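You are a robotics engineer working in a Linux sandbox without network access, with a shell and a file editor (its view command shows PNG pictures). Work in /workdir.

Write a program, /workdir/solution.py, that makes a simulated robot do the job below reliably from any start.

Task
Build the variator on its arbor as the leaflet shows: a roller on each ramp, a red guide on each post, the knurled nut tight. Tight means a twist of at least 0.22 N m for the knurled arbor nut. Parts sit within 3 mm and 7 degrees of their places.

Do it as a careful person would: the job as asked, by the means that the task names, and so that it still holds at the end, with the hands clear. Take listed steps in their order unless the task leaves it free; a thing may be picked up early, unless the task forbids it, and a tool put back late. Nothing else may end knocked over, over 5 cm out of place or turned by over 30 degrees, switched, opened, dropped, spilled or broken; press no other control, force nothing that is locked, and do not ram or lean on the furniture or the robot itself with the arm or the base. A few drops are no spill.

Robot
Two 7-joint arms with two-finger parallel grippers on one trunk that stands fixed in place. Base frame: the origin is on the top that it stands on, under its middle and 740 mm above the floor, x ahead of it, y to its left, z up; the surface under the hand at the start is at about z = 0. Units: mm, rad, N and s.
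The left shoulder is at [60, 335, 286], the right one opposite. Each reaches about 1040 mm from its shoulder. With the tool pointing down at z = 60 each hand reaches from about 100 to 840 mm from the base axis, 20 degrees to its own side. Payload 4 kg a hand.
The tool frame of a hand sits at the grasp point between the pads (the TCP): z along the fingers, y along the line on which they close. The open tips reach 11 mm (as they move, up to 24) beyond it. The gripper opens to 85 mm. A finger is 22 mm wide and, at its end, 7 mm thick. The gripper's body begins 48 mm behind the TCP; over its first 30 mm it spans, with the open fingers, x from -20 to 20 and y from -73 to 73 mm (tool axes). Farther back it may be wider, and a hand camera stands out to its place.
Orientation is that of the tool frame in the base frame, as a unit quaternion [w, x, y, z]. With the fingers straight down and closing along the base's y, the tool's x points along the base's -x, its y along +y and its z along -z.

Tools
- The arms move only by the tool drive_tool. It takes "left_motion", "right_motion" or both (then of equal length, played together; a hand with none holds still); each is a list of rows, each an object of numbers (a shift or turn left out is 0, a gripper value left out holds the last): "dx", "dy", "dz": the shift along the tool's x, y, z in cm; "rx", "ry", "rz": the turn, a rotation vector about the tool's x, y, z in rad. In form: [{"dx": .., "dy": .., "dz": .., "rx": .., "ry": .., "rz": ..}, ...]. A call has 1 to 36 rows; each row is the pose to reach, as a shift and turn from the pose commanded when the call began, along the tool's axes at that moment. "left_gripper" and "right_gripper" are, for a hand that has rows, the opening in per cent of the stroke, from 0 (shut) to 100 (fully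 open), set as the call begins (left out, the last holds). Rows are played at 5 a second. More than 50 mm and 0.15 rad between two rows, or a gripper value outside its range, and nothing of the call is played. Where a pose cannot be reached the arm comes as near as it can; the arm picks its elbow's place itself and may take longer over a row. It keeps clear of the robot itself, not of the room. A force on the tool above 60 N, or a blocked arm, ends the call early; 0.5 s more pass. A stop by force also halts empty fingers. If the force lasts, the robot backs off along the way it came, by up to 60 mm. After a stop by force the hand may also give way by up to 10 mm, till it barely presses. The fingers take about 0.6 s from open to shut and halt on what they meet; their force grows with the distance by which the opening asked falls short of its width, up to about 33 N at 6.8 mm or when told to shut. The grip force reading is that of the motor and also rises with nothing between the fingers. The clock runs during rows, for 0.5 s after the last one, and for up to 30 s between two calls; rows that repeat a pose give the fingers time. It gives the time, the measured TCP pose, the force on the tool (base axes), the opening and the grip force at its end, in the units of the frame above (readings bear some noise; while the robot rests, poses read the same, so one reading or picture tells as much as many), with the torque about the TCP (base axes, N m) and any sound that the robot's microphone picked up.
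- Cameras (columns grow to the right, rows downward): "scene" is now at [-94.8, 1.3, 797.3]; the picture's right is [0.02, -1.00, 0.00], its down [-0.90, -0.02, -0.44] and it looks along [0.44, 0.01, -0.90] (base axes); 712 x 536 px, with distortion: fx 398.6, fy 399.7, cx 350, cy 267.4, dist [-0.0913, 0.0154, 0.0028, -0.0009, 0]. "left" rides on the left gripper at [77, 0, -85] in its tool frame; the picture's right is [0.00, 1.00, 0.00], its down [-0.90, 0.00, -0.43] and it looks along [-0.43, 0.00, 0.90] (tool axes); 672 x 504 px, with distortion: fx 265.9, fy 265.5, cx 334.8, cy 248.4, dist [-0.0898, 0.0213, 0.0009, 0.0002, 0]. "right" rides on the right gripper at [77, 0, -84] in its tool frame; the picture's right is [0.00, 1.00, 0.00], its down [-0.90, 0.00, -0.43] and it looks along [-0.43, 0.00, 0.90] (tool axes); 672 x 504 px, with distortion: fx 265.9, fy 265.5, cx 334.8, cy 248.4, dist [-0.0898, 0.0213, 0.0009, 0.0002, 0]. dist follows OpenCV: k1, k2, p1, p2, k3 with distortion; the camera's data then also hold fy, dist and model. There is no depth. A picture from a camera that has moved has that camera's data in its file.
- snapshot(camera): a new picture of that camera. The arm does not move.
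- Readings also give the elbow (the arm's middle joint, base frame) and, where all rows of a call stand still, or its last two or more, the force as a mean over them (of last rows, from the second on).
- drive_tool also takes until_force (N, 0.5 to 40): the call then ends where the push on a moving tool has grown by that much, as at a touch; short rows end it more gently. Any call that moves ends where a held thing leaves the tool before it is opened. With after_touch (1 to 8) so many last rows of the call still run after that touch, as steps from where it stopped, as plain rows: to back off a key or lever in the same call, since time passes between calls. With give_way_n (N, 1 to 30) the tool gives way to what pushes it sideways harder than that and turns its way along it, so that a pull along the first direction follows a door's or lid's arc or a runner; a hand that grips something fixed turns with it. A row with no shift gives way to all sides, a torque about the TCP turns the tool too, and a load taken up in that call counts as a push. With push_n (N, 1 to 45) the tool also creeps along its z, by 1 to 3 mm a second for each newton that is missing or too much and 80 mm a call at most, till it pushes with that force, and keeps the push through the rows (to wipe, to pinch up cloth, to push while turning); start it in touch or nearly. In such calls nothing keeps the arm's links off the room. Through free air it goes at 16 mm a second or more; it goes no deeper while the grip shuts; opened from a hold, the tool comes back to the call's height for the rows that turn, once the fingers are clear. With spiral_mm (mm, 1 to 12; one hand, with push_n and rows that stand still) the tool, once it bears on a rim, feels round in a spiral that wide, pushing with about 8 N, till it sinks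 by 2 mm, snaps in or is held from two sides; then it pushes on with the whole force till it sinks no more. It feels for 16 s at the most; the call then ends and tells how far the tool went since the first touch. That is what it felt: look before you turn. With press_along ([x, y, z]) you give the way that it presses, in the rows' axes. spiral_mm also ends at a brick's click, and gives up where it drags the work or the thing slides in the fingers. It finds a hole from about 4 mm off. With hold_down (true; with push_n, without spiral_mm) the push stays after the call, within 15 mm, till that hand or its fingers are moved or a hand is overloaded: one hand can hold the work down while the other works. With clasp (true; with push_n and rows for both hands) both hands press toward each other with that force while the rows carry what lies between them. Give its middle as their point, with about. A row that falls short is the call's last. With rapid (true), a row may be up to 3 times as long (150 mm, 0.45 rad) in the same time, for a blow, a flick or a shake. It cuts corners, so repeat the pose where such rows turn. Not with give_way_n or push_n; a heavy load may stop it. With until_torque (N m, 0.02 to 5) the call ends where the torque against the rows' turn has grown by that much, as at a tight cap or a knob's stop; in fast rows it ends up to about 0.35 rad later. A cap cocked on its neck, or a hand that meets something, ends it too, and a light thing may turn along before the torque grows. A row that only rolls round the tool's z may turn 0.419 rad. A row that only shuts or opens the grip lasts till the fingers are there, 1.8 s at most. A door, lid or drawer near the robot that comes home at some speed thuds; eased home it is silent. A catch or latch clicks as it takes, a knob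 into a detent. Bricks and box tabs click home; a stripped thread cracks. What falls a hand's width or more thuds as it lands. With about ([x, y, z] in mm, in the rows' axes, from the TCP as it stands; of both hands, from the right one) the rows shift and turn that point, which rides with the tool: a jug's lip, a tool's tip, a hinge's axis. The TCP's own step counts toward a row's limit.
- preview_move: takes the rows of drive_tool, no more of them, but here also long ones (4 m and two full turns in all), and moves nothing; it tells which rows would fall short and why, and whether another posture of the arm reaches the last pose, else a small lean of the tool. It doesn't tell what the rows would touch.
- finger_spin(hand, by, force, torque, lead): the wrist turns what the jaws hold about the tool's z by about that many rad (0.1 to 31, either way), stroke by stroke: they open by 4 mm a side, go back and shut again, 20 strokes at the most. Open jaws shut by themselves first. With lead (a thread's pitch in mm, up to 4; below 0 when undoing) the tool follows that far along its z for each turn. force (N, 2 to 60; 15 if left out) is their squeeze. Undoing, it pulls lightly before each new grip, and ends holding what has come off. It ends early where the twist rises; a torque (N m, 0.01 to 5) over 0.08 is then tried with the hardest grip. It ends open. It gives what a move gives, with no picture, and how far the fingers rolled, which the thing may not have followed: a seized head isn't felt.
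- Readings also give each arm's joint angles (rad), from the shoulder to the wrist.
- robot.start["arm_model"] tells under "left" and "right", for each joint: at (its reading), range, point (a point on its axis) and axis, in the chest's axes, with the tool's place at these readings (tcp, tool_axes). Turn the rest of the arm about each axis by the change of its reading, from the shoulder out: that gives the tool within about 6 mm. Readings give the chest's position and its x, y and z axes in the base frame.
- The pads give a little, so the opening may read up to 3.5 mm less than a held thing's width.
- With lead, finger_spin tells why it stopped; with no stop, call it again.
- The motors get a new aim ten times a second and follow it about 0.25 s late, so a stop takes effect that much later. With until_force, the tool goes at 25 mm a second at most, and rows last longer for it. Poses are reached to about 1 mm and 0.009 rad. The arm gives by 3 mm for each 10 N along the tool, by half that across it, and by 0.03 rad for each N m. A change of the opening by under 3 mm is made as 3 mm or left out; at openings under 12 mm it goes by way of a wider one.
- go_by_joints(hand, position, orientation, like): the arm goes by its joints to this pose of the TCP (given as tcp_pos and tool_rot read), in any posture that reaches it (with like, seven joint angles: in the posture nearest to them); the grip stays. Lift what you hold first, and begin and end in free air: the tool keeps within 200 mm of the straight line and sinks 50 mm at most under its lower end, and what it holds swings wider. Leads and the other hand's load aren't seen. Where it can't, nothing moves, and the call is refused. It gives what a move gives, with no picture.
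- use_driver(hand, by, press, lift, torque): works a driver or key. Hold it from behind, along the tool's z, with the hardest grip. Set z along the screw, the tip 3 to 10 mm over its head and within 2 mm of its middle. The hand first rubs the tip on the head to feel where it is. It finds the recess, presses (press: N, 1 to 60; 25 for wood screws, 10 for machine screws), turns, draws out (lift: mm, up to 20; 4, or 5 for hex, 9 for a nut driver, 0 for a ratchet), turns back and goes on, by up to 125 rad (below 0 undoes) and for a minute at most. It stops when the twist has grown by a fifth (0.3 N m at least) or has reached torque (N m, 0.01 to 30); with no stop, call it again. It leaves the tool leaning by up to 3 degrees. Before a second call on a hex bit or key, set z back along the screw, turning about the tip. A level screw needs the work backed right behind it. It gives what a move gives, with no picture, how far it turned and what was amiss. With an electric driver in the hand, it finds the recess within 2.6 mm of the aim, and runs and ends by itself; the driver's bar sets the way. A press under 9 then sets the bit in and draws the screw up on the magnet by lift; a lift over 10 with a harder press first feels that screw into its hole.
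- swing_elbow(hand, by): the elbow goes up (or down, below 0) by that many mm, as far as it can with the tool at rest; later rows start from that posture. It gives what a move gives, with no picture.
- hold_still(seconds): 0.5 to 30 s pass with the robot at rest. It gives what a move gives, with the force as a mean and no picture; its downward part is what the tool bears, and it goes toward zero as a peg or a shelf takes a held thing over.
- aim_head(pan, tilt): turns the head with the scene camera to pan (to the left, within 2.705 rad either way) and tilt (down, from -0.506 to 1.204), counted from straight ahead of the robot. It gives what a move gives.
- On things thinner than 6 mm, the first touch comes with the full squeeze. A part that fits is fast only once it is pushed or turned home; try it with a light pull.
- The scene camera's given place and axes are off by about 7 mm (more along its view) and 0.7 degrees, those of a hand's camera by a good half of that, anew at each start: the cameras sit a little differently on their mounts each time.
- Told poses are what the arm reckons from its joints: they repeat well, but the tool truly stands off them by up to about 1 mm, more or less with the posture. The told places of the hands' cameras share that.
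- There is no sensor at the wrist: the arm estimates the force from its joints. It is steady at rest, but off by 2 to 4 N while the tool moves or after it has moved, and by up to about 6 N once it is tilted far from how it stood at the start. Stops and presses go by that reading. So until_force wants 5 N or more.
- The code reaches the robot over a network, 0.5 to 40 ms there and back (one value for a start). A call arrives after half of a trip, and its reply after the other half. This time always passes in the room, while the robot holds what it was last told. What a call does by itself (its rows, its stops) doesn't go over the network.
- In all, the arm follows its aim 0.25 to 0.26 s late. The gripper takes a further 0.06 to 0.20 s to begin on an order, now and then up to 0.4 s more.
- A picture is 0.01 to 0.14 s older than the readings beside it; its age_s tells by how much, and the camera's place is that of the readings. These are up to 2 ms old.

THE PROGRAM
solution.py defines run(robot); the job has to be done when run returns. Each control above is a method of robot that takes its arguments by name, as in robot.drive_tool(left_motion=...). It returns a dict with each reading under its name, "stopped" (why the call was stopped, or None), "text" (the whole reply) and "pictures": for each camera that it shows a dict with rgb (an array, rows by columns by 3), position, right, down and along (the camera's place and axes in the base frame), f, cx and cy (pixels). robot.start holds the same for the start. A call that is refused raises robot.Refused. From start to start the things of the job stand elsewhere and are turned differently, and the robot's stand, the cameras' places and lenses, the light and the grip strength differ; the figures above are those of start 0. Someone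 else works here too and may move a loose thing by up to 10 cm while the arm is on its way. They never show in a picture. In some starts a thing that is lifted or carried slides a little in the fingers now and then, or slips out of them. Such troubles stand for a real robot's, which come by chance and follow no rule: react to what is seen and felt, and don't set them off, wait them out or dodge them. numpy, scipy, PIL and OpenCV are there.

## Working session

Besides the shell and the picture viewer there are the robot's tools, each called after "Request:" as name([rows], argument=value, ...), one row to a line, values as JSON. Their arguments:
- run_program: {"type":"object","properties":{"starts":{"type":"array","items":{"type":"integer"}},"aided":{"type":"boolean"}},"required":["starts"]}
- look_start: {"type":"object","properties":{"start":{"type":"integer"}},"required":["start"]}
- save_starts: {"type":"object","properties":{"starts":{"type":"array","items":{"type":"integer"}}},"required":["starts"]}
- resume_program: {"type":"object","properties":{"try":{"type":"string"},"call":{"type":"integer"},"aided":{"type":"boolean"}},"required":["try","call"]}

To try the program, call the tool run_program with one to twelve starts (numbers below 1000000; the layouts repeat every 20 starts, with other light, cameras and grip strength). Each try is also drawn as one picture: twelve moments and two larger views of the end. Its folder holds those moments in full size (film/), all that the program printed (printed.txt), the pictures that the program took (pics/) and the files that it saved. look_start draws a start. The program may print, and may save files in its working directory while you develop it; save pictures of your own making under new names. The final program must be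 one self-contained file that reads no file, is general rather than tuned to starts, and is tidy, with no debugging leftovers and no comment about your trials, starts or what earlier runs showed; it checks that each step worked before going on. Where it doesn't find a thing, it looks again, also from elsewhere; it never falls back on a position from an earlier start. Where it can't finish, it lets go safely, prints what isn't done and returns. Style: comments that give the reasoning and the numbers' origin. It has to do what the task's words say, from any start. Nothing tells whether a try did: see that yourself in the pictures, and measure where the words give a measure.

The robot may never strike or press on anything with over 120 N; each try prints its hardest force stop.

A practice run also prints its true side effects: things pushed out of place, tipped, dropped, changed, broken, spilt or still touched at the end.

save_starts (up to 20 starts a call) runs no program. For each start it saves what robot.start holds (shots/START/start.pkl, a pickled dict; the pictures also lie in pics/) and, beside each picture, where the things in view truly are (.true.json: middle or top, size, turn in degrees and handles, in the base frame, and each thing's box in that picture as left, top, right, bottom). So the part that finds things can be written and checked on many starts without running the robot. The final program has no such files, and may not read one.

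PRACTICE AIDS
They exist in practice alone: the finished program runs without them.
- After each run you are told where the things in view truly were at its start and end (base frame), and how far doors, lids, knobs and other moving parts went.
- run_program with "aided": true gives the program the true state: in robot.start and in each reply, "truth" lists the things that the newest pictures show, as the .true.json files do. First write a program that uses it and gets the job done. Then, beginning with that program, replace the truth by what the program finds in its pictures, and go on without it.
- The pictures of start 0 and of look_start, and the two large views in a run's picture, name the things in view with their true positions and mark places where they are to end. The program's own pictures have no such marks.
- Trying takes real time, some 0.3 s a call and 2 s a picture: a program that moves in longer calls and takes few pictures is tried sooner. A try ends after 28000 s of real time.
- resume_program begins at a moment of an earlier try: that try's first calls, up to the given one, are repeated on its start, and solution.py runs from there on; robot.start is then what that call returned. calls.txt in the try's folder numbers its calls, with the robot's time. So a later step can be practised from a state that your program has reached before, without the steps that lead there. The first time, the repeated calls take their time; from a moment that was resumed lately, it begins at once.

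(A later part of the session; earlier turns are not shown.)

Request:
run_program(starts=[100,101,109,112,114,116,118,104,105,110], aided=true)

```text
start 100: the program ran to its end; ended at 943 s after 692 calls; force stops 0; side effects: none; picture: runs/025_start100/film.png
truly, at the start (base frame, mm): brass spacer middle [265.0, 230.0, 23.0], turned -90.0 degrees; drive boss middle [188.0, 66.0, 17.0], turned 124.0 degrees; variator pulley middle [395.0, 280.0, 33.0], turned -90.0 degrees; roller weight middle [255.0, -40.0, 21.0], turned -90.0 degrees; roller weight middle [255.0, -95.0, 21.0], turned -90.0 degrees; roller weight middle [255.0, -150.0, 21.0], turned -90.0 degrees; roller weight middle [310.0, -40.0, 21.0], turned -90.0 degrees; roller weight middle [310.0, -95.0, 21.0], turned -90.0 degrees; roller weight middle [310.0, -150.0, 21.0], turned -90.0 degrees; ramp plate middle [415.0, -80.0, 26.0], turned -90.0 degrees; slide guide middle [213.0, -167.0, 21.0], turned 121.0 degrees; slide guide middle [363.0, -280.0, 6.0], turned -138.0 degrees; slide guide middle [433.0, -236.0, 21.0], turned -19.0 degrees; arbor washer middle [435.0, -185.0, 22.0], turned -90.0 degrees; knurled arbor nut middle [156.0, 203.0, 8.0], turned 162.0 degrees; variator arbor middle [360.0, 90.0, 63.0], turned -90.0 degrees
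truly, at the end (base frame, mm): variator pulley middle [360.0, 91.0, 77.0], turned -94.0 degrees; ramp plate middle [361.0, 90.0, 96.0], turned -94.0 degrees; slide guide middle [323.0, 93.0, 93.0], turned 176.0 degrees; slide guide middle [382.0, 123.0, 93.0], turned 56.0 degrees; slide guide middle [377.0, 56.0, 93.0], turned -63.0 degrees; knurled arbor nut middle [360.0, 90.0, 112.0], turned 143.0 degrees
calls 692 real 1573 s cpu 129 s

start 101: the program ran to its end; ended at 1018 s after 839 calls; force stops 0; side effects: none; picture: runs/025_start101/film.png
truly, at the start (base frame, mm): brass spacer middle [265.0, 230.0, 23.0], turned -90.0 degrees; drive boss middle [192.0, 7.0, 17.0], turned -36.0 degrees; variator pulley middle [395.0, 280.0, 33.0], turned -90.0 degrees; roller weight middle [255.0, -40.0, 21.0], turned -90.0 degrees; roller weight middle [255.0, -95.0, 21.0], turned -90.0 degrees; roller weight middle [255.0, -150.0, 21.0], turned -90.0 degrees; roller weight middle [310.0, -40.0, 21.0], turned -90.0 degrees; roller weight middle [310.0, -95.0, 21.0], turned -90.0 degrees; roller weight middle [310.0, -150.0, 21.0], turned -90.0 degrees; ramp plate middle [415.0, -80.0, 26.0], turned -90.0 degrees; slide guide middle [164.0, -210.0, 9.0], turned 81.0 degrees; slide guide middle [380.0, -185.0, 21.0], turned -80.0 degrees; slide guide middle [329.0, -244.0, 21.0], turned 124.0 degrees; arbor washer middle [435.0, -185.0, 22.0], turned -90.0 degrees; knurled arbor nut middle [165.0, 311.0, 8.0], turned 173.0 degrees; variator leaflet middle [614.0, 101.0, 133.0], turned -89.0 degrees
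truly, at the end (base frame, mm): variator pulley middle [360.0, 91.0, 77.0], turned -90.0 degrees; ramp plate middle [360.0, 91.0, 96.0], turned -91.0 degrees; slide guide middle [380.0, 124.0, 93.0], turned 59.0 degrees; slide guide middle [379.0, 58.0, 93.0], turned -60.0 degrees; slide guide middle [323.0, 91.0, 93.0], turned -180.0 degrees; knurled arbor nut middle [360.0, 91.0, 112.0], turned -159.0 degrees
calls 839 real 1818 s cpu 130 s

start 109: the program ran to its end; ended at 1080 s after 833 calls; force stops 0; side effects: none; picture: runs/025_start109/film.png
truly, at the start (base frame, mm): brass spacer middle [215.0, 230.0, 23.0], turned -90.0 degrees; drive boss middle [128.0, 295.0, 12.0], turned -91.0 degrees; variator pulley middle [345.0, 280.0, 33.0], turned -90.0 degrees; roller weight middle [205.0, -40.0, 21.0], turned -90.0 degrees; roller weight middle [205.0, -95.0, 21.0], turned -90.0 degrees; roller weight middle [205.0, -150.0, 21.0], turned -90.0 degrees; roller weight middle [260.0, -40.0, 21.0], turned -90.0 degrees; roller weight middle [260.0, -95.0, 21.0], turned -90.0 degrees; roller weight middle [260.0, -150.0, 21.0], turned -90.0 degrees; ramp plate middle [365.0, -80.0, 26.0], turned -90.0 degrees; slide guide middle [175.0, -8.0, 21.0], turned -81.0 degrees; slide guide middle [288.0, -278.0, 9.0], turned 92.0 degrees; slide guide middle [337.0, -175.0, 21.0], turned -151.0 degrees; arbor washer middle [385.0, -185.0, 22.0], turned -90.0 degrees; knurled arbor nut middle [137.0, 338.0, 8.0], turned -175.0 degrees; variator leaflet middle [563.0, 144.0, 133.0], turned -90.0 degrees
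truly, at the end (base frame, mm): variator pulley middle [310.0, 90.0, 77.0], turned -91.0 degrees; ramp plate middle [310.0, 90.0, 96.0], turned -91.0 degrees; slide guide middle [328.0, 57.0, 93.0], turned -61.0 degrees; slide guide middle [272.0, 90.0, 93.0], turned 179.0 degrees; slide guide middle [330.0, 122.0, 93.0], turned 59.0 degrees; knurled arbor nut middle [310.0, 90.0, 112.0], turned 61.0 degrees
calls 833 real 2130 s cpu 133 s

start 112: the program ran to its end; ended at 1249 s after 901 calls; force stops 0; side effects: none; picture: runs/025_start112/film.png
truly, at the start (base frame, mm): brass spacer middle [215.0, 180.0, 23.0], turned -90.0 degrees; drive boss middle [170.0, 372.0, 29.0], turned -89.0 degrees; variator pulley middle [345.0, 230.0, 33.0], turned -90.0 degrees; roller weight middle [205.0, -90.0, 21.0], turned -90.0 degrees; roller weight middle [205.0, -145.0, 21.0], turned -90.0 degrees; roller weight middle [205.0, -200.0, 21.0], turned -90.0 degrees; roller weight middle [260.0, -90.0, 21.0], turned -90.0 degrees; roller weight middle [260.0, -145.0, 21.0], turned -90.0 degrees; roller weight middle [260.0, -200.0, 21.0], turned -90.0 degrees; ramp plate middle [365.0, -130.0, 26.0], turned -90.0 degrees; slide guide middle [137.0, -272.0, 9.0], turned 48.0 degrees; slide guide middle [426.0, -259.0, 21.0], turned 107.0 degrees; slide guide middle [447.0, -230.0, 9.0], turned 178.0 degrees; arbor washer middle [385.0, -235.0, 22.0], turned -90.0 degrees; knurled arbor nut middle [150.0, 168.0, 14.0], turned 13.0 degrees; variator leaflet middle [553.0, 98.0, 133.0], turned -90.0 degrees
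truly, at the end (base frame, mm): variator pulley middle [310.0, 40.0, 77.0], turned -89.0 degrees; ramp plate middle [311.0, 40.0, 96.0], turned -90.0 degrees; slide guide middle [329.0, 8.0, 93.0], turned -60.0 degrees; slide guide middle [272.0, 40.0, 93.0], turned -179.0 degrees; slide guide middle [330.0, 74.0, 93.0], turned 60.0 degrees; arbor washer middle [311.0, 40.0, 103.0], turned -42.0 degrees; knurled arbor nut middle [310.0, 40.0, 112.0], turned -119.0 degrees
calls 901 real 2016 s cpu 211 s

start 114: the program ran to its end; ended at 1054 s after 786 calls; force stops 0; side effects: none; picture: runs/025_start114/film.png
truly, at the start (base frame, mm): brass spacer middle [265.0, 280.0, 23.0], turned -90.0 degrees; drive boss middle [223.0, 229.0, 29.0], turned 106.0 degrees; variator pulley middle [395.0, 330.0, 33.0], turned -90.0 degrees; roller weight middle [255.0, 10.0, 21.0], turned -90.0 degrees; roller weight middle [255.0, -45.0, 21.0], turned -90.0 degrees; roller weight middle [255.0, -100.0, 21.0], turned -90.0 degrees; roller weight middle [310.0, 10.0, 21.0], turned -90.0 degrees; roller weight middle [310.0, -45.0, 21.0], turned -90.0 degrees; roller weight middle [310.0, -100.0, 21.0], turned -90.0 degrees; ramp plate middle [415.0, -30.0, 26.0], turned -90.0 degrees; slide guide middle [234.0, 58.0, 21.0], turned -58.0 degrees; slide guide middle [504.0, -94.0, 9.0], turned 172.0 degrees; slide guide middle [392.0, -119.0, 21.0], turned 33.0 degrees; arbor washer middle [435.0, -135.0, 22.0], turned -90.0 degrees; knurled arbor nut middle [245.0, 168.0, 20.0], turned 35.0 degrees; variator leaflet middle [609.0, 180.0, 133.0], turned -92.0 degrees
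truly, at the end (base frame, mm): variator pulley middle [360.0, 141.0, 77.0], turned -87.0 degrees; roller weight middle [361.0, 116.0, 77.0], turned -87.0 degrees; roller weight middle [339.0, 127.0, 77.0], turned 34.0 degrees; ramp plate middle [360.0, 140.0, 96.0], turned -87.0 degrees; slide guide middle [378.0, 175.0, 93.0], turned 62.0 degrees; slide guide middle [322.0, 139.0, 93.0], turned -178.0 degrees; slide guide middle [381.0, 108.0, 93.0], turned -57.0 degrees; knurled arbor nut middle [360.0, 140.0, 112.0], turned 31.0 degrees
calls 786 real 1747 s cpu 197 s

start 116: the program ran to its end; ended at 935 s after 709 calls; force stops 0; side effects: none; picture: runs/025_start116/film.png
truly, at the start (base frame, mm): brass spacer middle [265.0, 180.0, 23.0], turned -90.0 degrees; drive boss middle [240.0, 115.0, 29.0], turned -136.0 degrees; variator pulley middle [395.0, 230.0, 33.0], turned -90.0 degrees; roller weight middle [255.0, -90.0, 21.0], turned -90.0 degrees; roller weight middle [255.0, -145.0, 21.0], turned -90.0 degrees; roller weight middle [255.0, -200.0, 21.0], turned -90.0 degrees; roller weight middle [310.0, -90.0, 21.0], turned -90.0 degrees; roller weight middle [310.0, -145.0, 21.0], turned -90.0 degrees; roller weight middle [310.0, -200.0, 21.0], turned -90.0 degrees; ramp plate middle [415.0, -130.0, 26.0], turned -90.0 degrees; slide guide middle [192.0, -219.0, 9.0], turned 61.0 degrees; slide guide middle [351.0, -302.0, 21.0], turned 159.0 degrees; slide guide middle [474.0, -223.0, 21.0], turned 162.0 degrees; arbor washer middle [435.0, -235.0, 22.0], turned -90.0 degrees; knurled arbor nut middle [175.0, 228.0, 8.0], turned -47.0 degrees; variator leaflet middle [619.0, 79.0, 133.0], turned -89.0 degrees
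truly, at the end (base frame, mm): variator pulley middle [360.0, 40.0, 77.0], turned -89.0 degrees; ramp plate middle [360.0, 40.0, 96.0], turned -89.0 degrees; slide guide middle [322.0, 39.0, 93.0], turned -179.0 degrees; slide guide middle [379.0, 74.0, 93.0], turned 61.0 degrees; slide guide middle [380.0, 7.0, 93.0], turned -59.0 degrees; arbor washer middle [361.0, 40.0, 103.0], turned -69.0 degrees; knurled arbor nut middle [360.0, 40.0, 112.0], turned -66.0 degrees
calls 709 real 1599 s cpu 145 s

start 118: the program ran to its end; ended at 1169 s after 980 calls; force stops 0; side effects: none; picture: runs/025_start118/film.png
truly, at the start (base frame, mm): brass spacer middle [265.0, 230.0, 23.0], turned -90.0 degrees; drive boss middle [240.0, 90.0, 29.0], turned -53.0 degrees; variator pulley middle [395.0, 280.0, 33.0], turned -90.0 degrees; roller weight middle [255.0, -40.0, 21.0], turned -90.0 degrees; roller weight middle [255.0, -95.0, 21.0], turned -90.0 degrees; roller weight middle [255.0, -150.0, 21.0], turned -90.0 degrees; roller weight middle [310.0, -40.0, 21.0], turned -90.0 degrees; roller weight middle [310.0, -95.0, 21.0], turned -90.0 degrees; roller weight middle [310.0, -150.0, 21.0], turned -90.0 degrees; ramp plate middle [415.0, -80.0, 26.0], turned -90.0 degrees; slide guide middle [196.0, -223.0, 9.0], turned -18.0 degrees; slide guide middle [440.0, -233.0, 21.0], turned 171.0 degrees; slide guide middle [487.0, -190.0, 21.0], turned 111.0 degrees; arbor washer middle [435.0, -185.0, 22.0], turned -90.0 degrees; knurled arbor nut middle [222.0, 393.0, 20.0], turned 58.0 degrees; variator leaflet middle [618.0, 47.0, 133.0], turned -91.0 degrees
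truly, at the end (base frame, mm): drive boss middle [360.0, 90.0, 74.0], turned -62.0 degrees; variator pulley middle [360.0, 90.0, 78.0], turned -88.0 degrees; roller weight middle [359.0, 115.0, 77.0], turned -87.0 degrees; roller weight middle [382.0, 79.0, 77.0], turned -29.0 degrees; roller weight middle [338.0, 102.0, 77.0], turned 150.0 degrees; roller weight middle [361.0, 65.0, 77.0], turned -88.0 degrees; roller weight middle [339.0, 77.0, 77.0], turned -150.0 degrees; roller weight middle [381.0, 103.0, 77.0], turned -151.0 degrees; ramp plate middle [305.0, 4.0, 29.0], turned -107.0 degrees; slide guide middle [196.0, -223.0, 9.0], turned -18.0 degrees; slide guide middle [440.0, -233.0, 21.0], turned 171.0 degrees; slide guide middle [487.0, -190.0, 21.0], turned 111.0 degrees; arbor washer middle [435.0, -185.0, 22.0], turned -90.0 degrees; knurled arbor nut middle [222.0, 393.0, 20.0], turned 58.0 degrees
calls 980 real 1753 s cpu 434 s

start 104: the program ran to its end; ended at 1015 s after 737 calls; force stops 0; side effects: none; picture: runs/025_start104/film.png
truly, at the start (base frame, mm): brass spacer middle [265.0, 230.0, 23.0], turned -90.0 degrees; drive boss middle [177.0, 141.0, 12.0], turned -90.0 degrees; variator pulley middle [395.0, 280.0, 33.0], turned -90.0 degrees; roller weight middle [255.0, -40.0, 21.0], turned -90.0 degrees; roller weight middle [255.0, -95.0, 21.0], turned -90.0 degrees; roller weight middle [255.0, -150.0, 21.0], turned -90.0 degrees; roller weight middle [310.0, -40.0, 21.0], turned -90.0 degrees; roller weight middle [310.0, -95.0, 21.0], turned -90.0 degrees; roller weight middle [310.0, -150.0, 21.0], turned -90.0 degrees; ramp plate middle [415.0, -80.0, 26.0], turned -90.0 degrees; slide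 guide middle [176.0, -204.0, 6.0], turned -146.0 degrees; slide guide middle [338.0, -181.0, 21.0], turned 78.0 degrees; slide guide middle [397.0, -200.0, 21.0], turned -77.0 degrees; arbor washer middle [435.0, -185.0, 22.0], turned -90.0 degrees; knurled arbor nut middle [264.0, 290.0, 20.0], turned -71.0 degrees; variator arbor middle [360.0, 90.0, 63.0], turned -90.0 degrees
truly, at the end (base frame, mm): variator pulley middle [360.0, 91.0, 77.0], turned -89.0 degrees; ramp plate middle [360.0, 90.0, 96.0], turned -89.0 degrees; slide guide middle [380.0, 58.0, 93.0], turned -59.0 degrees; slide guide middle [322.0, 90.0, 93.0], turned -179.0 degrees; slide guide middle [379.0, 125.0, 93.0], turned 61.0 degrees; knurled arbor nut middle [360.0, 91.0, 112.0], turned -93.0 degrees
calls 737 real 1678 s cpu 139 s

start 105: the program ran to its end; ended at 971 s after 700 calls; force stops 0; side effects: none; picture: runs/025_start105/film.png
truly, at the start (base frame, mm): brass spacer middle [265.0, 230.0, 23.0], turned -90.0 degrees; drive boss middle [237.0, 335.0, 29.0], turned 71.0 degrees; variator pulley middle [395.0, 280.0, 33.0], turned -90.0 degrees; roller weight middle [255.0, -40.0, 21.0], turned -90.0 degrees; roller weight middle [255.0, -95.0, 21.0], turned -90.0 degrees; roller weight middle [255.0, -150.0, 21.0], turned -90.0 degrees; roller weight middle [310.0, -40.0, 21.0], turned -90.0 degrees; roller weight middle [310.0, -95.0, 21.0], turned -90.0 degrees; roller weight middle [310.0, -150.0, 21.0], turned -90.0 degrees; ramp plate middle [415.0, -80.0, 26.0], turned -90.0 degrees; slide guide middle [195.0, -266.0, 9.0], turned 120.0 degrees; slide guide middle [362.0, -272.0, 9.0], turned -89.0 degrees; slide guide middle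 [296.0, -243.0, 21.0], turned -34.0 degrees; arbor washer middle [435.0, -185.0, 22.0], turned -90.0 degrees; knurled arbor nut middle [192.0, 225.0, 8.0], turned -58.0 degrees; variator leaflet middle [619.0, 121.0, 133.0], turned -91.0 degrees
truly, at the end (base frame, mm): variator pulley middle [360.0, 91.0, 77.0], turned -90.0 degrees; ramp plate middle [360.0, 91.0, 96.0], turned -90.0 degrees; slide guide middle [322.0, 91.0, 93.0], turned 180.0 degrees; slide guide middle [379.0, 58.0, 93.0], turned -60.0 degrees; slide guide middle [379.0, 124.0, 93.0], turned 60.0 degrees; arbor washer middle [360.0, 91.0, 103.0], turned -68.0 degrees; knurled arbor nut middle [360.0, 90.0, 112.0], turned -49.0 degrees
calls 700 real 1634 s cpu 144 s

start 110: the program ran to its end; ended at 1028 s after 749 calls; force stops 0; side effects: none; picture: runs/025_start110/film.png
truly, at the start (base frame, mm): brass spacer middle [265.0, 230.0, 23.0], turned -90.0 degrees; drive boss middle [214.0, 210.0, 29.0], turned 36.0 degrees; variator pulley middle [395.0, 280.0, 33.0], turned -90.0 degrees; roller weight middle [255.0, -40.0, 21.0], turned -90.0 degrees; roller weight middle [255.0, -95.0, 21.0], turned -90.0 degrees; roller weight middle [255.0, -150.0, 21.0], turned -90.0 degrees; roller weight middle [310.0, -40.0, 21.0], turned -90.0 degrees; roller weight middle [310.0, -95.0, 21.0], turned -90.0 degrees; roller weight middle [310.0, -150.0, 21.0], turned -90.0 degrees; ramp plate middle [415.0, -80.0, 26.0], turned -90.0 degrees; slide guide middle [181.0, 14.0, 9.0], turned -38.0 degrees; slide guide middle [299.0, 0.0, 21.0], turned -143.0 degrees; slide guide middle [537.0, -217.0, 6.0], turned 31.0 degrees; arbor washer middle [435.0,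 -185.0, 22.0], turned -90.0 degrees; knurled arbor nut middle [179.0, 351.0, 8.0], turned 13.0 degrees; variator leaflet middle [609.0, 95.0, 133.0], turned -90.0 degrees
truly, at the end (base frame, mm): variator pulley middle [360.0, 91.0, 77.0], turned -92.0 degrees; ramp plate middle [360.0, 90.0, 96.0], turned -92.0 degrees; slide guide middle [380.0, 122.0, 93.0], turned 58.0 degrees; slide guide middle [378.0, 56.0, 93.0], turned -62.0 degrees; slide guide middle [323.0, 92.0, 93.0], turned 178.0 degrees; knurled arbor nut middle [360.0, 90.0, 112.0], turned 27.0 degrees
calls 749 real 1724 s cpu 150 s
```

```bash
cd /workdir; ls; ls runs 2>/dev/null | tail -20; cat /tmp/l.sh; wc -l src/*.py
```

```text
build.py
dev
pics
resume.py
runs
shots
solution.py
src
start0
truths.txt
024_start102
024_start103
024_start108
024_start109
024_start111
024_start112
024_start114
024_start116
024_start118
024_start7
025_start100
025_start101
025_start104
025_start105
025_start109
025_start110
025_start112
025_start114
025_start116
025_start118
#!/bin/bash
# l.sh RUN FROMCHECKPOINT NLINES : compact log
awk -v k="CHECKPOINT $2 " 'index($0,k){f=1} f' runs/$1/log.txt | grep -v -E "held true|  stack|hover|pause|  pulley \[|  ramp plate \[|     re |^  +(File|~|try|job|\^|raise|self|arm|path|bench|return|_after|b\.)" | sed 's/  */ /g; s/stopped in row//; s/; the commanded.*//; s/the force on the tool changed by as much as was asked/touch/' | cut -c1-${4:-170} | head -${3:-60}
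   187 src/10_geometry.py
   144 src/20_shapes.py
   100 src/25_kinds.py
   199 src/30_vision.py
   182 src/40_arm.py
   215 src/50_bench.py
   288 src/60_finding.py
   236 src/70_planning.py
   437 src/80_job.py
  1988 total
```

```bash
cd /workdir; cat src/80_job.py
```

```text
# ---------------------------------------------------------------- the job

# Outward and sideways offsets of the aim, for further tries at a seat with half a millimetre of play.
NUDGES = [(0, 0), (0, 0), (0, 0.7), (0, -0.7), (0.8, 0), (-0.8, 0), (0.8, 1.2), (0.8, -1.2)]

PITCH = 1.25        # of the arbor's thread
TIGHT = 0.22        # N m, as the task asks; the nut is drawn up to twice that if the grip allows
DOUBT = 0.06        # N m by which the arm's reading of a twist scatters
HEAD_AIMS = [(0.0, 1.1), (0.3, 1.0), (-0.3, 1.0), (0.0, 0.8)]      # pan and tilt; the first shows the whole table


class Job:
    def __init__(self, robot):
        self.robot, self.bench = robot, Bench(robot)
        self.finder = Finder(self.bench)
        self.spots = []         # bare places to set parts down

    def get_bearings(self):
        """Find the arbor and the leaflet, measure the cameras' mounts and look for all parts."""
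        bench = self.bench
        for arm in bench.arms:
            bench.park(arm)
        for pan, tilt in HEAD_AIMS:
            self.robot.aim_head(pan=pan, tilt=tilt)
            view = View(self.robot.snapshot(camera="scene")["pictures"]["scene"])
            arbor = find_arbor(view)
            if arbor is not None:
                break
        else:
            raise Miss("the arbor was not found")
        leaflet = find_leaflet(view, arbor)
        bench.arbor, bench.board, bench.leaflet = arbor, arbor, arbor @ leaflet
        views = []
        for arm in bench.arms[::-1]:
            calibrate(bench, arm)
            bench.board, bench.leaflet = bench.arbor, bench.arbor @ leaflet
            _log(arm.name, 'fix', arm.fix[:3, 3], rotvec(arm.fix) * 100, 'arbor', bench.arbor[:3, 3], heading(bench.arbor[:3, 0]) * 100, 'leaflet', bench.leaflet[:3, 3], heading(bench.leaflet[:3, 0]) * 100)  #DEV
            views += self.finder.overview(arm)
        self.finder.take_stock(views)
        self.spots = self.finder.survey.bare_spots
        return True

    def free_spots(self, part):
        """The bare places that no other part has come near since."""
        need, others = max(30, part.kind.radius + 10), self.bench.solids(part)
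        return [spot for spot in self.spots if self.bench.room(spot + grid([0], [0], [10, 60]), others, need) >= need]

    def plan(self, part, holder=None):
        return Plan(self.bench, part, self.free_spots(part), holder)

    # -- one move of a part

    def grasp(self, part, arm, grip, span):
        """Bring open fingers down round a part and shut them."""
        bench, kind = self.bench, part.kind
        tool = part.pose @ grip
        above = pose(32 * way_out(tool))
        bench.travel(arm, above @ tool, span + PICK_PLAY)
        if not arm.allowed([blend(above @ tool, tool, share) for share in (0.5, 1)]):
            arm.barred.append(tool)
            raise Miss(f"the {arm.name} arm cannot get down to the {kind.name} that way")
        # The last look before the grip is taken in the same posture, so the arm's own errors drop out.
        view, others = arm.look(), bench.solids(part)
        T = fit(kind.shape, part.pose, [view], (1, 1, 0, 0, 0, 0.04), 4, others)
        score = match(kind.shape, T, [view], others)
        _log('  hover', T[:3, 3] - part.pose[:3, 3], 'score %.2f' % score)  #DEV
        if score < 0.7 * SEEN:
            bench.snags.append(tool)
            raise Miss(f"the {kind.name} is no longer seen where it was")
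        part.pose, tool = T, T @ grip
        arm.move(blend(tool, above @ tool, 0.75), pace=0.2)
        # Far out, the arm may stay short without any touch; a second approach takes that out.
        for _ in range(2):
            touched = arm.feel(tool, way_out(tool), 10, 4)
            short = (arm.tcp[:3, 3] - tool[:3, 3]) @ way_out(tool) > 1.5
            if touched or not short:
                break
        if short:
            bench.snags.append(tool)
            raise Miss(f"the fingers met something beside the {kind.name}")
        # The pads will centre the part and square it up; along them it stays as it stands.
        arm.jaws(0)
        off = inverse(tool) @ arm.tcp
        _log('  grip', arm.tcp[:3, 3] - tool[:3, 3], 'width', arm.width, span, arm.force)  #DEV
        arm.grip, arm.span = grip @ shift(off[0, 3], 0, off[2, 3]), span
        if not arm.holding():
            bench.snags.append(tool)
            raise Miss(f"the jaws shut to {arm.width:.0f} mm on the {kind.name}")

    def lift(self, arm):
        """Raise the load clear of its neighbours and, if it is on the shaft, of that."""
        T, height = arm.aim @ inverse(arm.grip), 30
        if apart(T, self.bench.arbor) < 12:
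            height = max(height, SHAFT_TOP + 6 - apply(T, arm.load.kind.cloud)[:, 2].min())
        arm.move(shift(z=height) @ arm.aim, pace=0.15)

    def release(self, arm, play, height=30):
        arm.load = None
        arm.jaws(arm.span + play)
        arm.move(pose(height * way_out(arm.aim)) @ arm.aim, pace=0.2)

    def check_load(self, arm, view):
        """Look how the part sits in the fingers, where it may have slid."""
        kind = arm.load.kind
        arm.check_grip()
        held, axes, has_slid = arm.tcp @ inverse(arm.grip), arm.tcp[:3, :3], False
        T = fit(kind.shape, held, [view], (0.4, 0.25, 0.25, 0.004, 0.01, 0.01), 3, axes=axes)
        score = match(kind.shape, T, [view])
        # Between the pads it can slide in their plane and turn about the line of the grip.
        pads = arm.tcp @ shift(z=fingertip(arm.span) - 3)
        poses = [pads @ spin(y=turn) @ inverse(pads) @ held for turn in steps(0.6, 0.06)]
        for _, S in search(kind.shape, poses, grid(steps(1.5, 0.75), [0], steps(9, 0.75)) @ axes.T, [view], 0.8)[:3]:
            S = fit(kind.shape, S, [view], (0.5, 0.25, 1.5, 0.004, 0.06, 0.01), 2, axes=axes)
            slid = match(kind.shape, S, [view])
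            # A shift along the line of sight hardly shows, and a small part can be fitted wrongly that way.
            shown = view.project(apply(nearest_twin(kind, T, S), kind.cloud)) - view.project(apply(T, kind.cloud))
            if np.linalg.norm(shown, axis=1).mean() < 2.5:
                continue
            if slid > score:  #DEV
                _log('     alt %.2f' % slid, (inverse(arm.tcp) @ S - inverse(arm.grip))[:3, 3], axes.T @ rotvec(S @ inverse(held)) * 100)  #DEV
            # One view of so few edges allows chance matches of up to 0.35.
            if slid > max(1.2 * score + 0.05, 0.42):
                T, score, has_slid = S, (slid - 0.05) / 1.2, True
        _log('  load %.2f' % score, (inverse(arm.tcp) @ T - inverse(arm.grip))[:3, 3], axes.T @ rotvec(T @ inverse(held)) * 100, 'w', arm.width)  #DEV
        _held(arm)  #DEV
        arm.grip, arm.load.pose = inverse(T) @ arm.tcp, T
        if has_slid:
            raise Miss(f"the {kind.name} has slid in the fingers")

    def check_arbor(self, arm, view):
        """Measure the arbor, and the pulley and the plate on it, from where the arm now stands."""
        bench = self.bench
        shape, known = (PULLEY.shape, bench.of(PULLEY)[0].pose) if arm.load.kind is ROLLER else (ARBOR, bench.arbor)
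        others = [thing for thing in bench.solids() if thing[0] not in (shape, CLEATS)]
        moved = pose((fit(shape, known, [view], (1, 1, 0, 0, 0, 0.01), 3, others) - known)[:3, 3])
        _log('  stack', moved[:3, 3])  #DEV
        bench.arbor = moved @ bench.arbor
        for part in bench.parts:
            if part.fitted:
                part.pose = moved @ part.pose
        track_stack(bench, [view])

    def aim_at(self, arm, plan):
        """Look at the load and its goal, and give the tool's pose for letting go."""
        def seat():
            return min(free_seats(self.bench, part.kind), key=lambda S: apart(S, plan.goal))

        part, view = arm.load, arm.look()
        self.check_load(arm, view)
        if plan.seating:
            before = seat()
            self.check_arbor(arm, view)
            plan.goal = seat() @ inverse(before) @ plan.goal
        return shift(z=plan.rise) @ nearest_twin(part.kind, part.pose, plan.goal) @ arm.grip

    def lower(self, arm, tool, catch):
        """Go down to a pose; the load may meet something from catch above it. Tell how far it stays short."""
        height = arm.aim[2, 3] - tool[2, 3]
        arm.move(shift(z=max(height - 2, catch + 3)) @ tool, pace=0.2)
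        if height > catch + 7:
            arm.feel(shift(z=catch + 3) @ tool, UP, 12, 4)
        _log('  pause', arm.tcp[:3, 3] - tool[:3, 3])  #DEV
        # A millimetre more than needed makes sure that the part bears, or that its bevel guides it in.
        touched = arm.feel(shift(z=-1.2) @ tool, UP, 12, np.clip(catch / 4, 2, 4))
        _log('  down', touched, arm.tcp[:3, 3] - tool[:3, 3], arm.force)  #DEV
        return arm.tcp[2, 3] - tool[2, 3]

    def insert(self, arm, plan, tool):
        """Bring the load down into its seat."""
        kind = arm.load.kind
        if kind in STACK:
            # The shaft stands firm, so a part that catches on it can feel its way round.
            if self.lower(arm, tool, plan.catch) < 3:
                return
            for _ in range(3):
                arm.look()  #DEV
                arm.read(self.robot.drive_tool(**arm.rows([arm.aim]), push_n=10, spiral_mm=3,
                                               press_along=(-arm.aim[2, :3]).tolist()))
                _log('  spiral', arm.tcp[:3, 3] - tool[:3, 3], arm.force)  #DEV
                # No step on the shaft is so near to a seat: the rest is what it has slid down in the fingers.
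                if arm.tcp[2, 3] - tool[2, 3] < 6:
                    return
        else:
            # The pulley would only be dragged round by that, so the part is lifted and aimed anew.
            for outward, sideways in NUDGES:
                radial = spin(z=heading((plan.goal - self.bench.arbor)[:3, 3]))
                if self.lower(arm, pose(apply(radial, (outward, sideways, 0))) @ tool, plan.catch) < min(3, 0.35 * plan.catch):
                    return
                arm.look()  #DEV
                arm.move(shift(z=plan.catch + 10) @ tool, pace=0.2)
                tool = self.aim_at(arm, plan)
        raise Miss(f"the {kind.name} did not go into its seat")

    def put(self, arm, plan):
        part = arm.load
        foot = apply(plan.goal, part.kind.cloud)[:, 2].min()
        height = SHAFT_TOP + 12 - foot if plan.seating else 25
        self.bench.travel(arm, shift(z=height) @ plan.goal @ arm.grip)
        tool = self.aim_at(arm, plan)
        _log('  put', 'seat' if plan.seating else 'stage', (tool @ inverse(arm.grip))[:3, 3], 'rise', plan.rise, 'lean %.2f' % slant(-tool[:3, 2]))  #DEV
        if not plan.seating:
            if self.lower(arm, shift(z=0.9) @ tool, 2) > 3:
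                self.spots = [spot for spot in self.spots if apart(pose(spot), plan.goal) > 20]
                raise Miss(f"something is in the way where the {part.kind.name} was to be set down")
            part.staged += 1
        elif part.kind is NUT:
            # The nut comes to rest on the thread about 8 mm above its seat.
            arm.move(shift(z=arm.aim[2, 3] - tool[2, 3] - 3) @ tool, pace=0.2)
            arm.feel(tool, UP, 6, 1.5)
            _log('  nut down', arm.tcp[:3, 3] - tool[:3, 3], arm.force)  #DEV
            return self.run_down(arm, part)
        else:
            self.insert(arm, plan, tool)
        arm.look()  #DEV
        part.pose = shift(z=-plan.rise) @ tool @ inverse(arm.grip)
        self.release(arm, plan.play, max(height, 25))

    # -- the nut

    def run_down(self, arm, nut):
        """Spin the nut down its thread and tighten it. Whether it is home then is seen afterwards."""
        arm.load = None
        # The hand follows the thread's lead, also if the nut does not, so it stops just under the seat.
        while (arm.tcp @ inverse(arm.grip))[2, 3] > STACK[NUT] - 1.5:
            height = arm.tcp[2, 3]
            reply = arm.read(self.robot.finger_spin(hand=arm.name, by=12.5, lead=PITCH, torque=TIGHT))
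            _log('  spin', (arm.tcp @ inverse(arm.grip))[:3, 3], arm.force, arm.width, {k: v for k, v in reply.items() if k in ('stopped', 'fingers rolled', 'strokes')})  #DEV
            if reply["stopped"] or arm.tcp[2, 3] > height - 0.5:
                break
        nut.pose = self.bench.arbor @ shift(z=max(STACK[NUT], (arm.tcp @ inverse(arm.grip))[2, 3]))
        nut.tight = self.tighten(arm) > TIGHT + DOUBT
        self.release(arm, 10)

    def tighten(self, arm):
        """Turn the nut on in small steps with the hardest grip, and give the twist that it has borne.

        A stroke back can drag the nut loose by some degrees, so the last turn is made here, one way only."""
        def turn():
            if arm.drive([arm.aim @ spin(z=0.03)] * 3, free=False) or differ(arm.tcp, start)[0] > 4:
                raise Miss("the hand strayed from the nut")
            _nut(arm)  #DEV
            return -arm.moment @ arm.tcp[:3, 2]

        start, roll = arm.aim, arm.posture[5]
        arm.follow(lambda share: start @ spin(z=-share * roll))     # back to the middle of the wrist's range
        idle = np.mean([turn() for _ in range(4)])      # what the arm reads with open jaws
        arm.jaws(0)
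        twists, borne = [0.0], 0.0
        # The pads bite and slip by turns, every 30 degrees of the knurl; 40 steps give them two bites.
        while len(twists) <= 40 and borne < 2 * TIGHT:
            twists.append(turn() - idle)
            borne = max(borne, np.mean(twists[-2:]))
        _log('  twist %.2f' % borne, 'idle %.2f' % idle, np.array(twists))  #DEV
        return borne

    def work_nut(self, nut):
        """The nut is on the shaft but not home and tight: turn it on, or take it off to start it anew."""
        arm, *hold = reach_for(self.bench, nut, [hold for hold in NUT.holds if on_axis(hold[0])], 0.2, PICK_PLAY)
        self.grasp(nut, arm, *hold)
        if not nut.tight and nut.pose[2, 3] < STACK[NUT] + 6:
            return self.run_down(arm, nut)
        nut.tight = False
        for _ in range(6):      # its three or so calls' worth of thread, with some to spare
            reply = arm.read(self.robot.finger_spin(hand=arm.name, by=-12.5, lead=-PITCH))
            _log('  undo', (arm.tcp @ inverse(arm.grip))[:3, 3], arm.force, arm.width, reply['stopped'])  #DEV
            if reply["stopped"]:
                break
        if not arm.holding():
            raise Miss("the nut did not come off")
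        arm.load = nut
        self.lift(arm)

    # -- putting things right

    def poke(self, part):
        """Where the fingers have no room round a part, drag it a little by its top."""
        bench, cloud = self.bench, apply(part.pose, part.kind.cloud)
        arm, grip, _ = reach_for(bench, part, pokes(part), 0.6, 0)
        tool = part.pose @ grip
        bench.travel(arm, shift(z=25) @ tool, 0)
        arm.move(shift(z=6) @ tool, pace=0.2)
        arm.feel(shift(z=-6) @ tool, UP, 6, 1.5)
        # The way with the most room for the part and the hand; each further time, the next best.
        points = np.vstack([cloud + 2 * UP, apply(arm.aim, hand_points(0))])
        ways = sorted((12 * T[:3, 0] for T in yaws(8)), key=lambda way: -sum(
            bench.room(points + share * way, bench.solids(part), 10) for share in (0.5, 1)))
        way = ways[part.poked % len(ways)]
        part.poked += 1
        arm.drive([pose(way * share) @ arm.aim for share in np.linspace(0, 1, 7)[1:]], free=False, until_force=15)
        _log('  poke', way, arm.tcp[:3, 3] - tool[:3, 3], arm.force)  #DEV
        arm.move(shift(z=30) @ arm.aim, pace=0.2)

    def set_down(self):
        """Put what a hand holds on a bare spot, with the fingers straight down, however it sits in them."""
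        bench, arm = self.bench, self.bench.active
        if not (arm and arm.load):
            return True
        part, tools = arm.load, [arm.facing(spot) for spot in self.free_spots(arm.load)]
        points = np.vstack([apply(inverse(arm.grip), part.kind.cloud), hand_points(round(arm.span))])
        tools = [T @ shift(z=-points[:, 2].max()) for T in tools]
        tools = [T for T in tools if arm.strain(T[None])[0] < 2 and bench.freedom(arm, shift(z=20) @ T, arm.span) > 18]
        if not tools:
            raise Miss(f"no place was found for the {part.kind.name}")
        tool = min(tools, key=lambda T: apart(T, arm.aim))
        self.spots = [spot for spot in self.spots if apart(pose(spot), tool) > 1]       # another one next time
        bench.travel(arm, shift(z=25) @ tool)
        arm.feel(shift(z=-2) @ tool, UP, 8, 3)
        part.pose = arm.tcp @ inverse(arm.grip)
        self.release(arm, PICK_PLAY)
        return True

    def square_up(self):
        """The guides lock the plate to the pulley, so both can be turned to the leaflet's bearing by the hub."""
        bench, plate = self.bench, self.bench.of(PLATE)[0]
        turn = wrap(heading(bench.arbor[:3, 0]) - heading(plate.pose[:3, 0]), 2 * PI / 3)
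        if abs(turn) < 0.06:        # half of the 7 degrees allowed
            return True
        _log('  square up %.1f' % np.degrees(turn))  #DEV
        arm, *hold = reach_for(bench, plate, PLATE.holds, 0.3, PICK_PLAY)
        self.grasp(plate, arm, *hold)
        moved = bench.arbor @ spin(z=turn) @ inverse(bench.arbor)
        arm.move(moved @ arm.aim, pace=0.2)
        for part in bench.parts:
            if part.fitted:
                part.pose = moved @ part.pose
        self.release(arm, PICK_PLAY)
        views = self.finder.close_ups(apply(plate.pose, PLATE.middle), plate)
        track_stack(bench, views)
        self.finder.recheck(views)
        return False

    def recover(self):
        """After a miss: note a lost part, loosen empty jaws, and draw the hand up out of the work."""
        bench, arm = self.bench, self.bench.active
        if arm is None:
            return
        if arm.load and not arm.holding():
            part, arm.load = arm.load, None
            under = (arm.tcp @ inverse(arm.grip))[:3, 3]
            part.pose = part.kind.lying(part.kind.rests[0], [*under[:2], bench.floor(under[None])[0]])
        with suppress(Miss, self.robot.Refused):
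            if not arm.load:
                arm.jaws(arm.width + 3)
            if bench.freedom(arm, arm.aim, arm.width) < 12:
                arm.move(pose(40 * way_out(arm.aim)) @ arm.aim, pace=0.2)

    # -- the whole

    def note_if_seated(self, part):
        """Mark a part as fitted if it was seen well within the 3 mm and 7 degrees of a free seat."""
        kind = part.kind
        for seat in free_seats(self.bench, kind):
            seat = nearest_twin(kind, part.pose, seat @ shift(-1.3 * (kind is ROLLER)))
            way, angle = differ(part.pose, seat)
            if way < 10:  #DEV
                _log('  seat off', part.pose[:3, 3] - seat[:3, 3], 'angle %.1f' % np.degrees(angle))  #DEV
            if way < 2.3 and angle < 0.1 and (part.tight or kind is not NUT):
                turn = heading((part.pose @ inverse(seat))[:3, 0]) * (kind in (PULLEY, PLATE))
                part.pose, part.fitted = seat @ spin(z=turn), True
        return part.fitted

    def advance(self, part):
        """Look where a part is, and take it one move nearer to its seat."""
        bench, plan = self.bench, None
        if not (bench.active and bench.active.load):
            self.finder.locate(part)
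            _found(part)  #DEV
            if self.note_if_seated(part):
                return
            if part.kind is NUT and apart(part.pose, bench.arbor) < 4 and slant(part.pose[:3, 2]) < 0.2:
                return self.work_nut(part)
            try:
                plan = self.plan(part)
            except Stuck as stuck:
                print(f"{stuck}; dragging it")
                return self.poke(part)
            _log('  plan', plan.arm.name, 'cost %.1f' % plan.cost, 'span', plan.span, 'seat' if plan.seating else 'stage', 'rise', plan.rise, 'lean %.2f' % slant(-(part.pose @ plan.grip)[:3, 2]), inverse(plan.grip)[:3, 3])  #DEV
            self.grasp(part, plan.arm, plan.grip, plan.span)
            plan.arm.load = part
            self.lift(plan.arm)
            _held(plan.arm)  #DEV
        arm = bench.active
        try:
            # A seat is so narrow that the hold counts as it really turned out.
            plan = plan if plan and not plan.seating else self.plan(part, arm)
        except Stuck as stuck:
            print(f"{stuck}; setting it down")
            self.set_down()
        else:
            self.put(arm, plan)

    def persist(self, step, tries):
        """Repeat a step until it tells that it is done."""
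        for _ in range(tries):
            try:
                if step():
                    return True
            except (Miss, self.robot.Refused) as miss:
                print(miss)
                self.recover()
        return False

    def build(self):
        """Fit the parts in the leaflet's order. One that is later missed in its seat comes up again."""
        bench = self.bench
        for _ in range(2 * len(bench.parts)):
            _checkpoint(self)  #DEV
            part = next((part for part in bench.parts if not part.fitted), None)
            if part is None:
                return
            if part.kind is WASHER:
                self.persist(self.square_up, 3)
            for arm in bench.arms:
                arm.barred.clear()
            # Turning a guide over takes up to three moves; the rest is for slips and misses.
            if not self.persist(lambda: self.advance(part) or part.fitted, 16):
                return

    def clear_hands(self):
        if self.bench.active:
            self.bench.park(self.bench.active)
        return True


def run(robot):
    job = Job(robot)
    if _restore(job) or job.persist(job.get_bearings, 3):  #DEV
        job.build()  #DEV
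        _after(job)  #DEV
    if False:  #DEV
        job.build()
    job.persist(job.set_down, 4)
    job.persist(job.clear_hands, 3)
    undone = [part.kind.name for part in job.bench.parts if not part.fitted]
    print("Not fitted: " + ", ".join(undone) if undone else "The variator is built and its nut is tight.")
```

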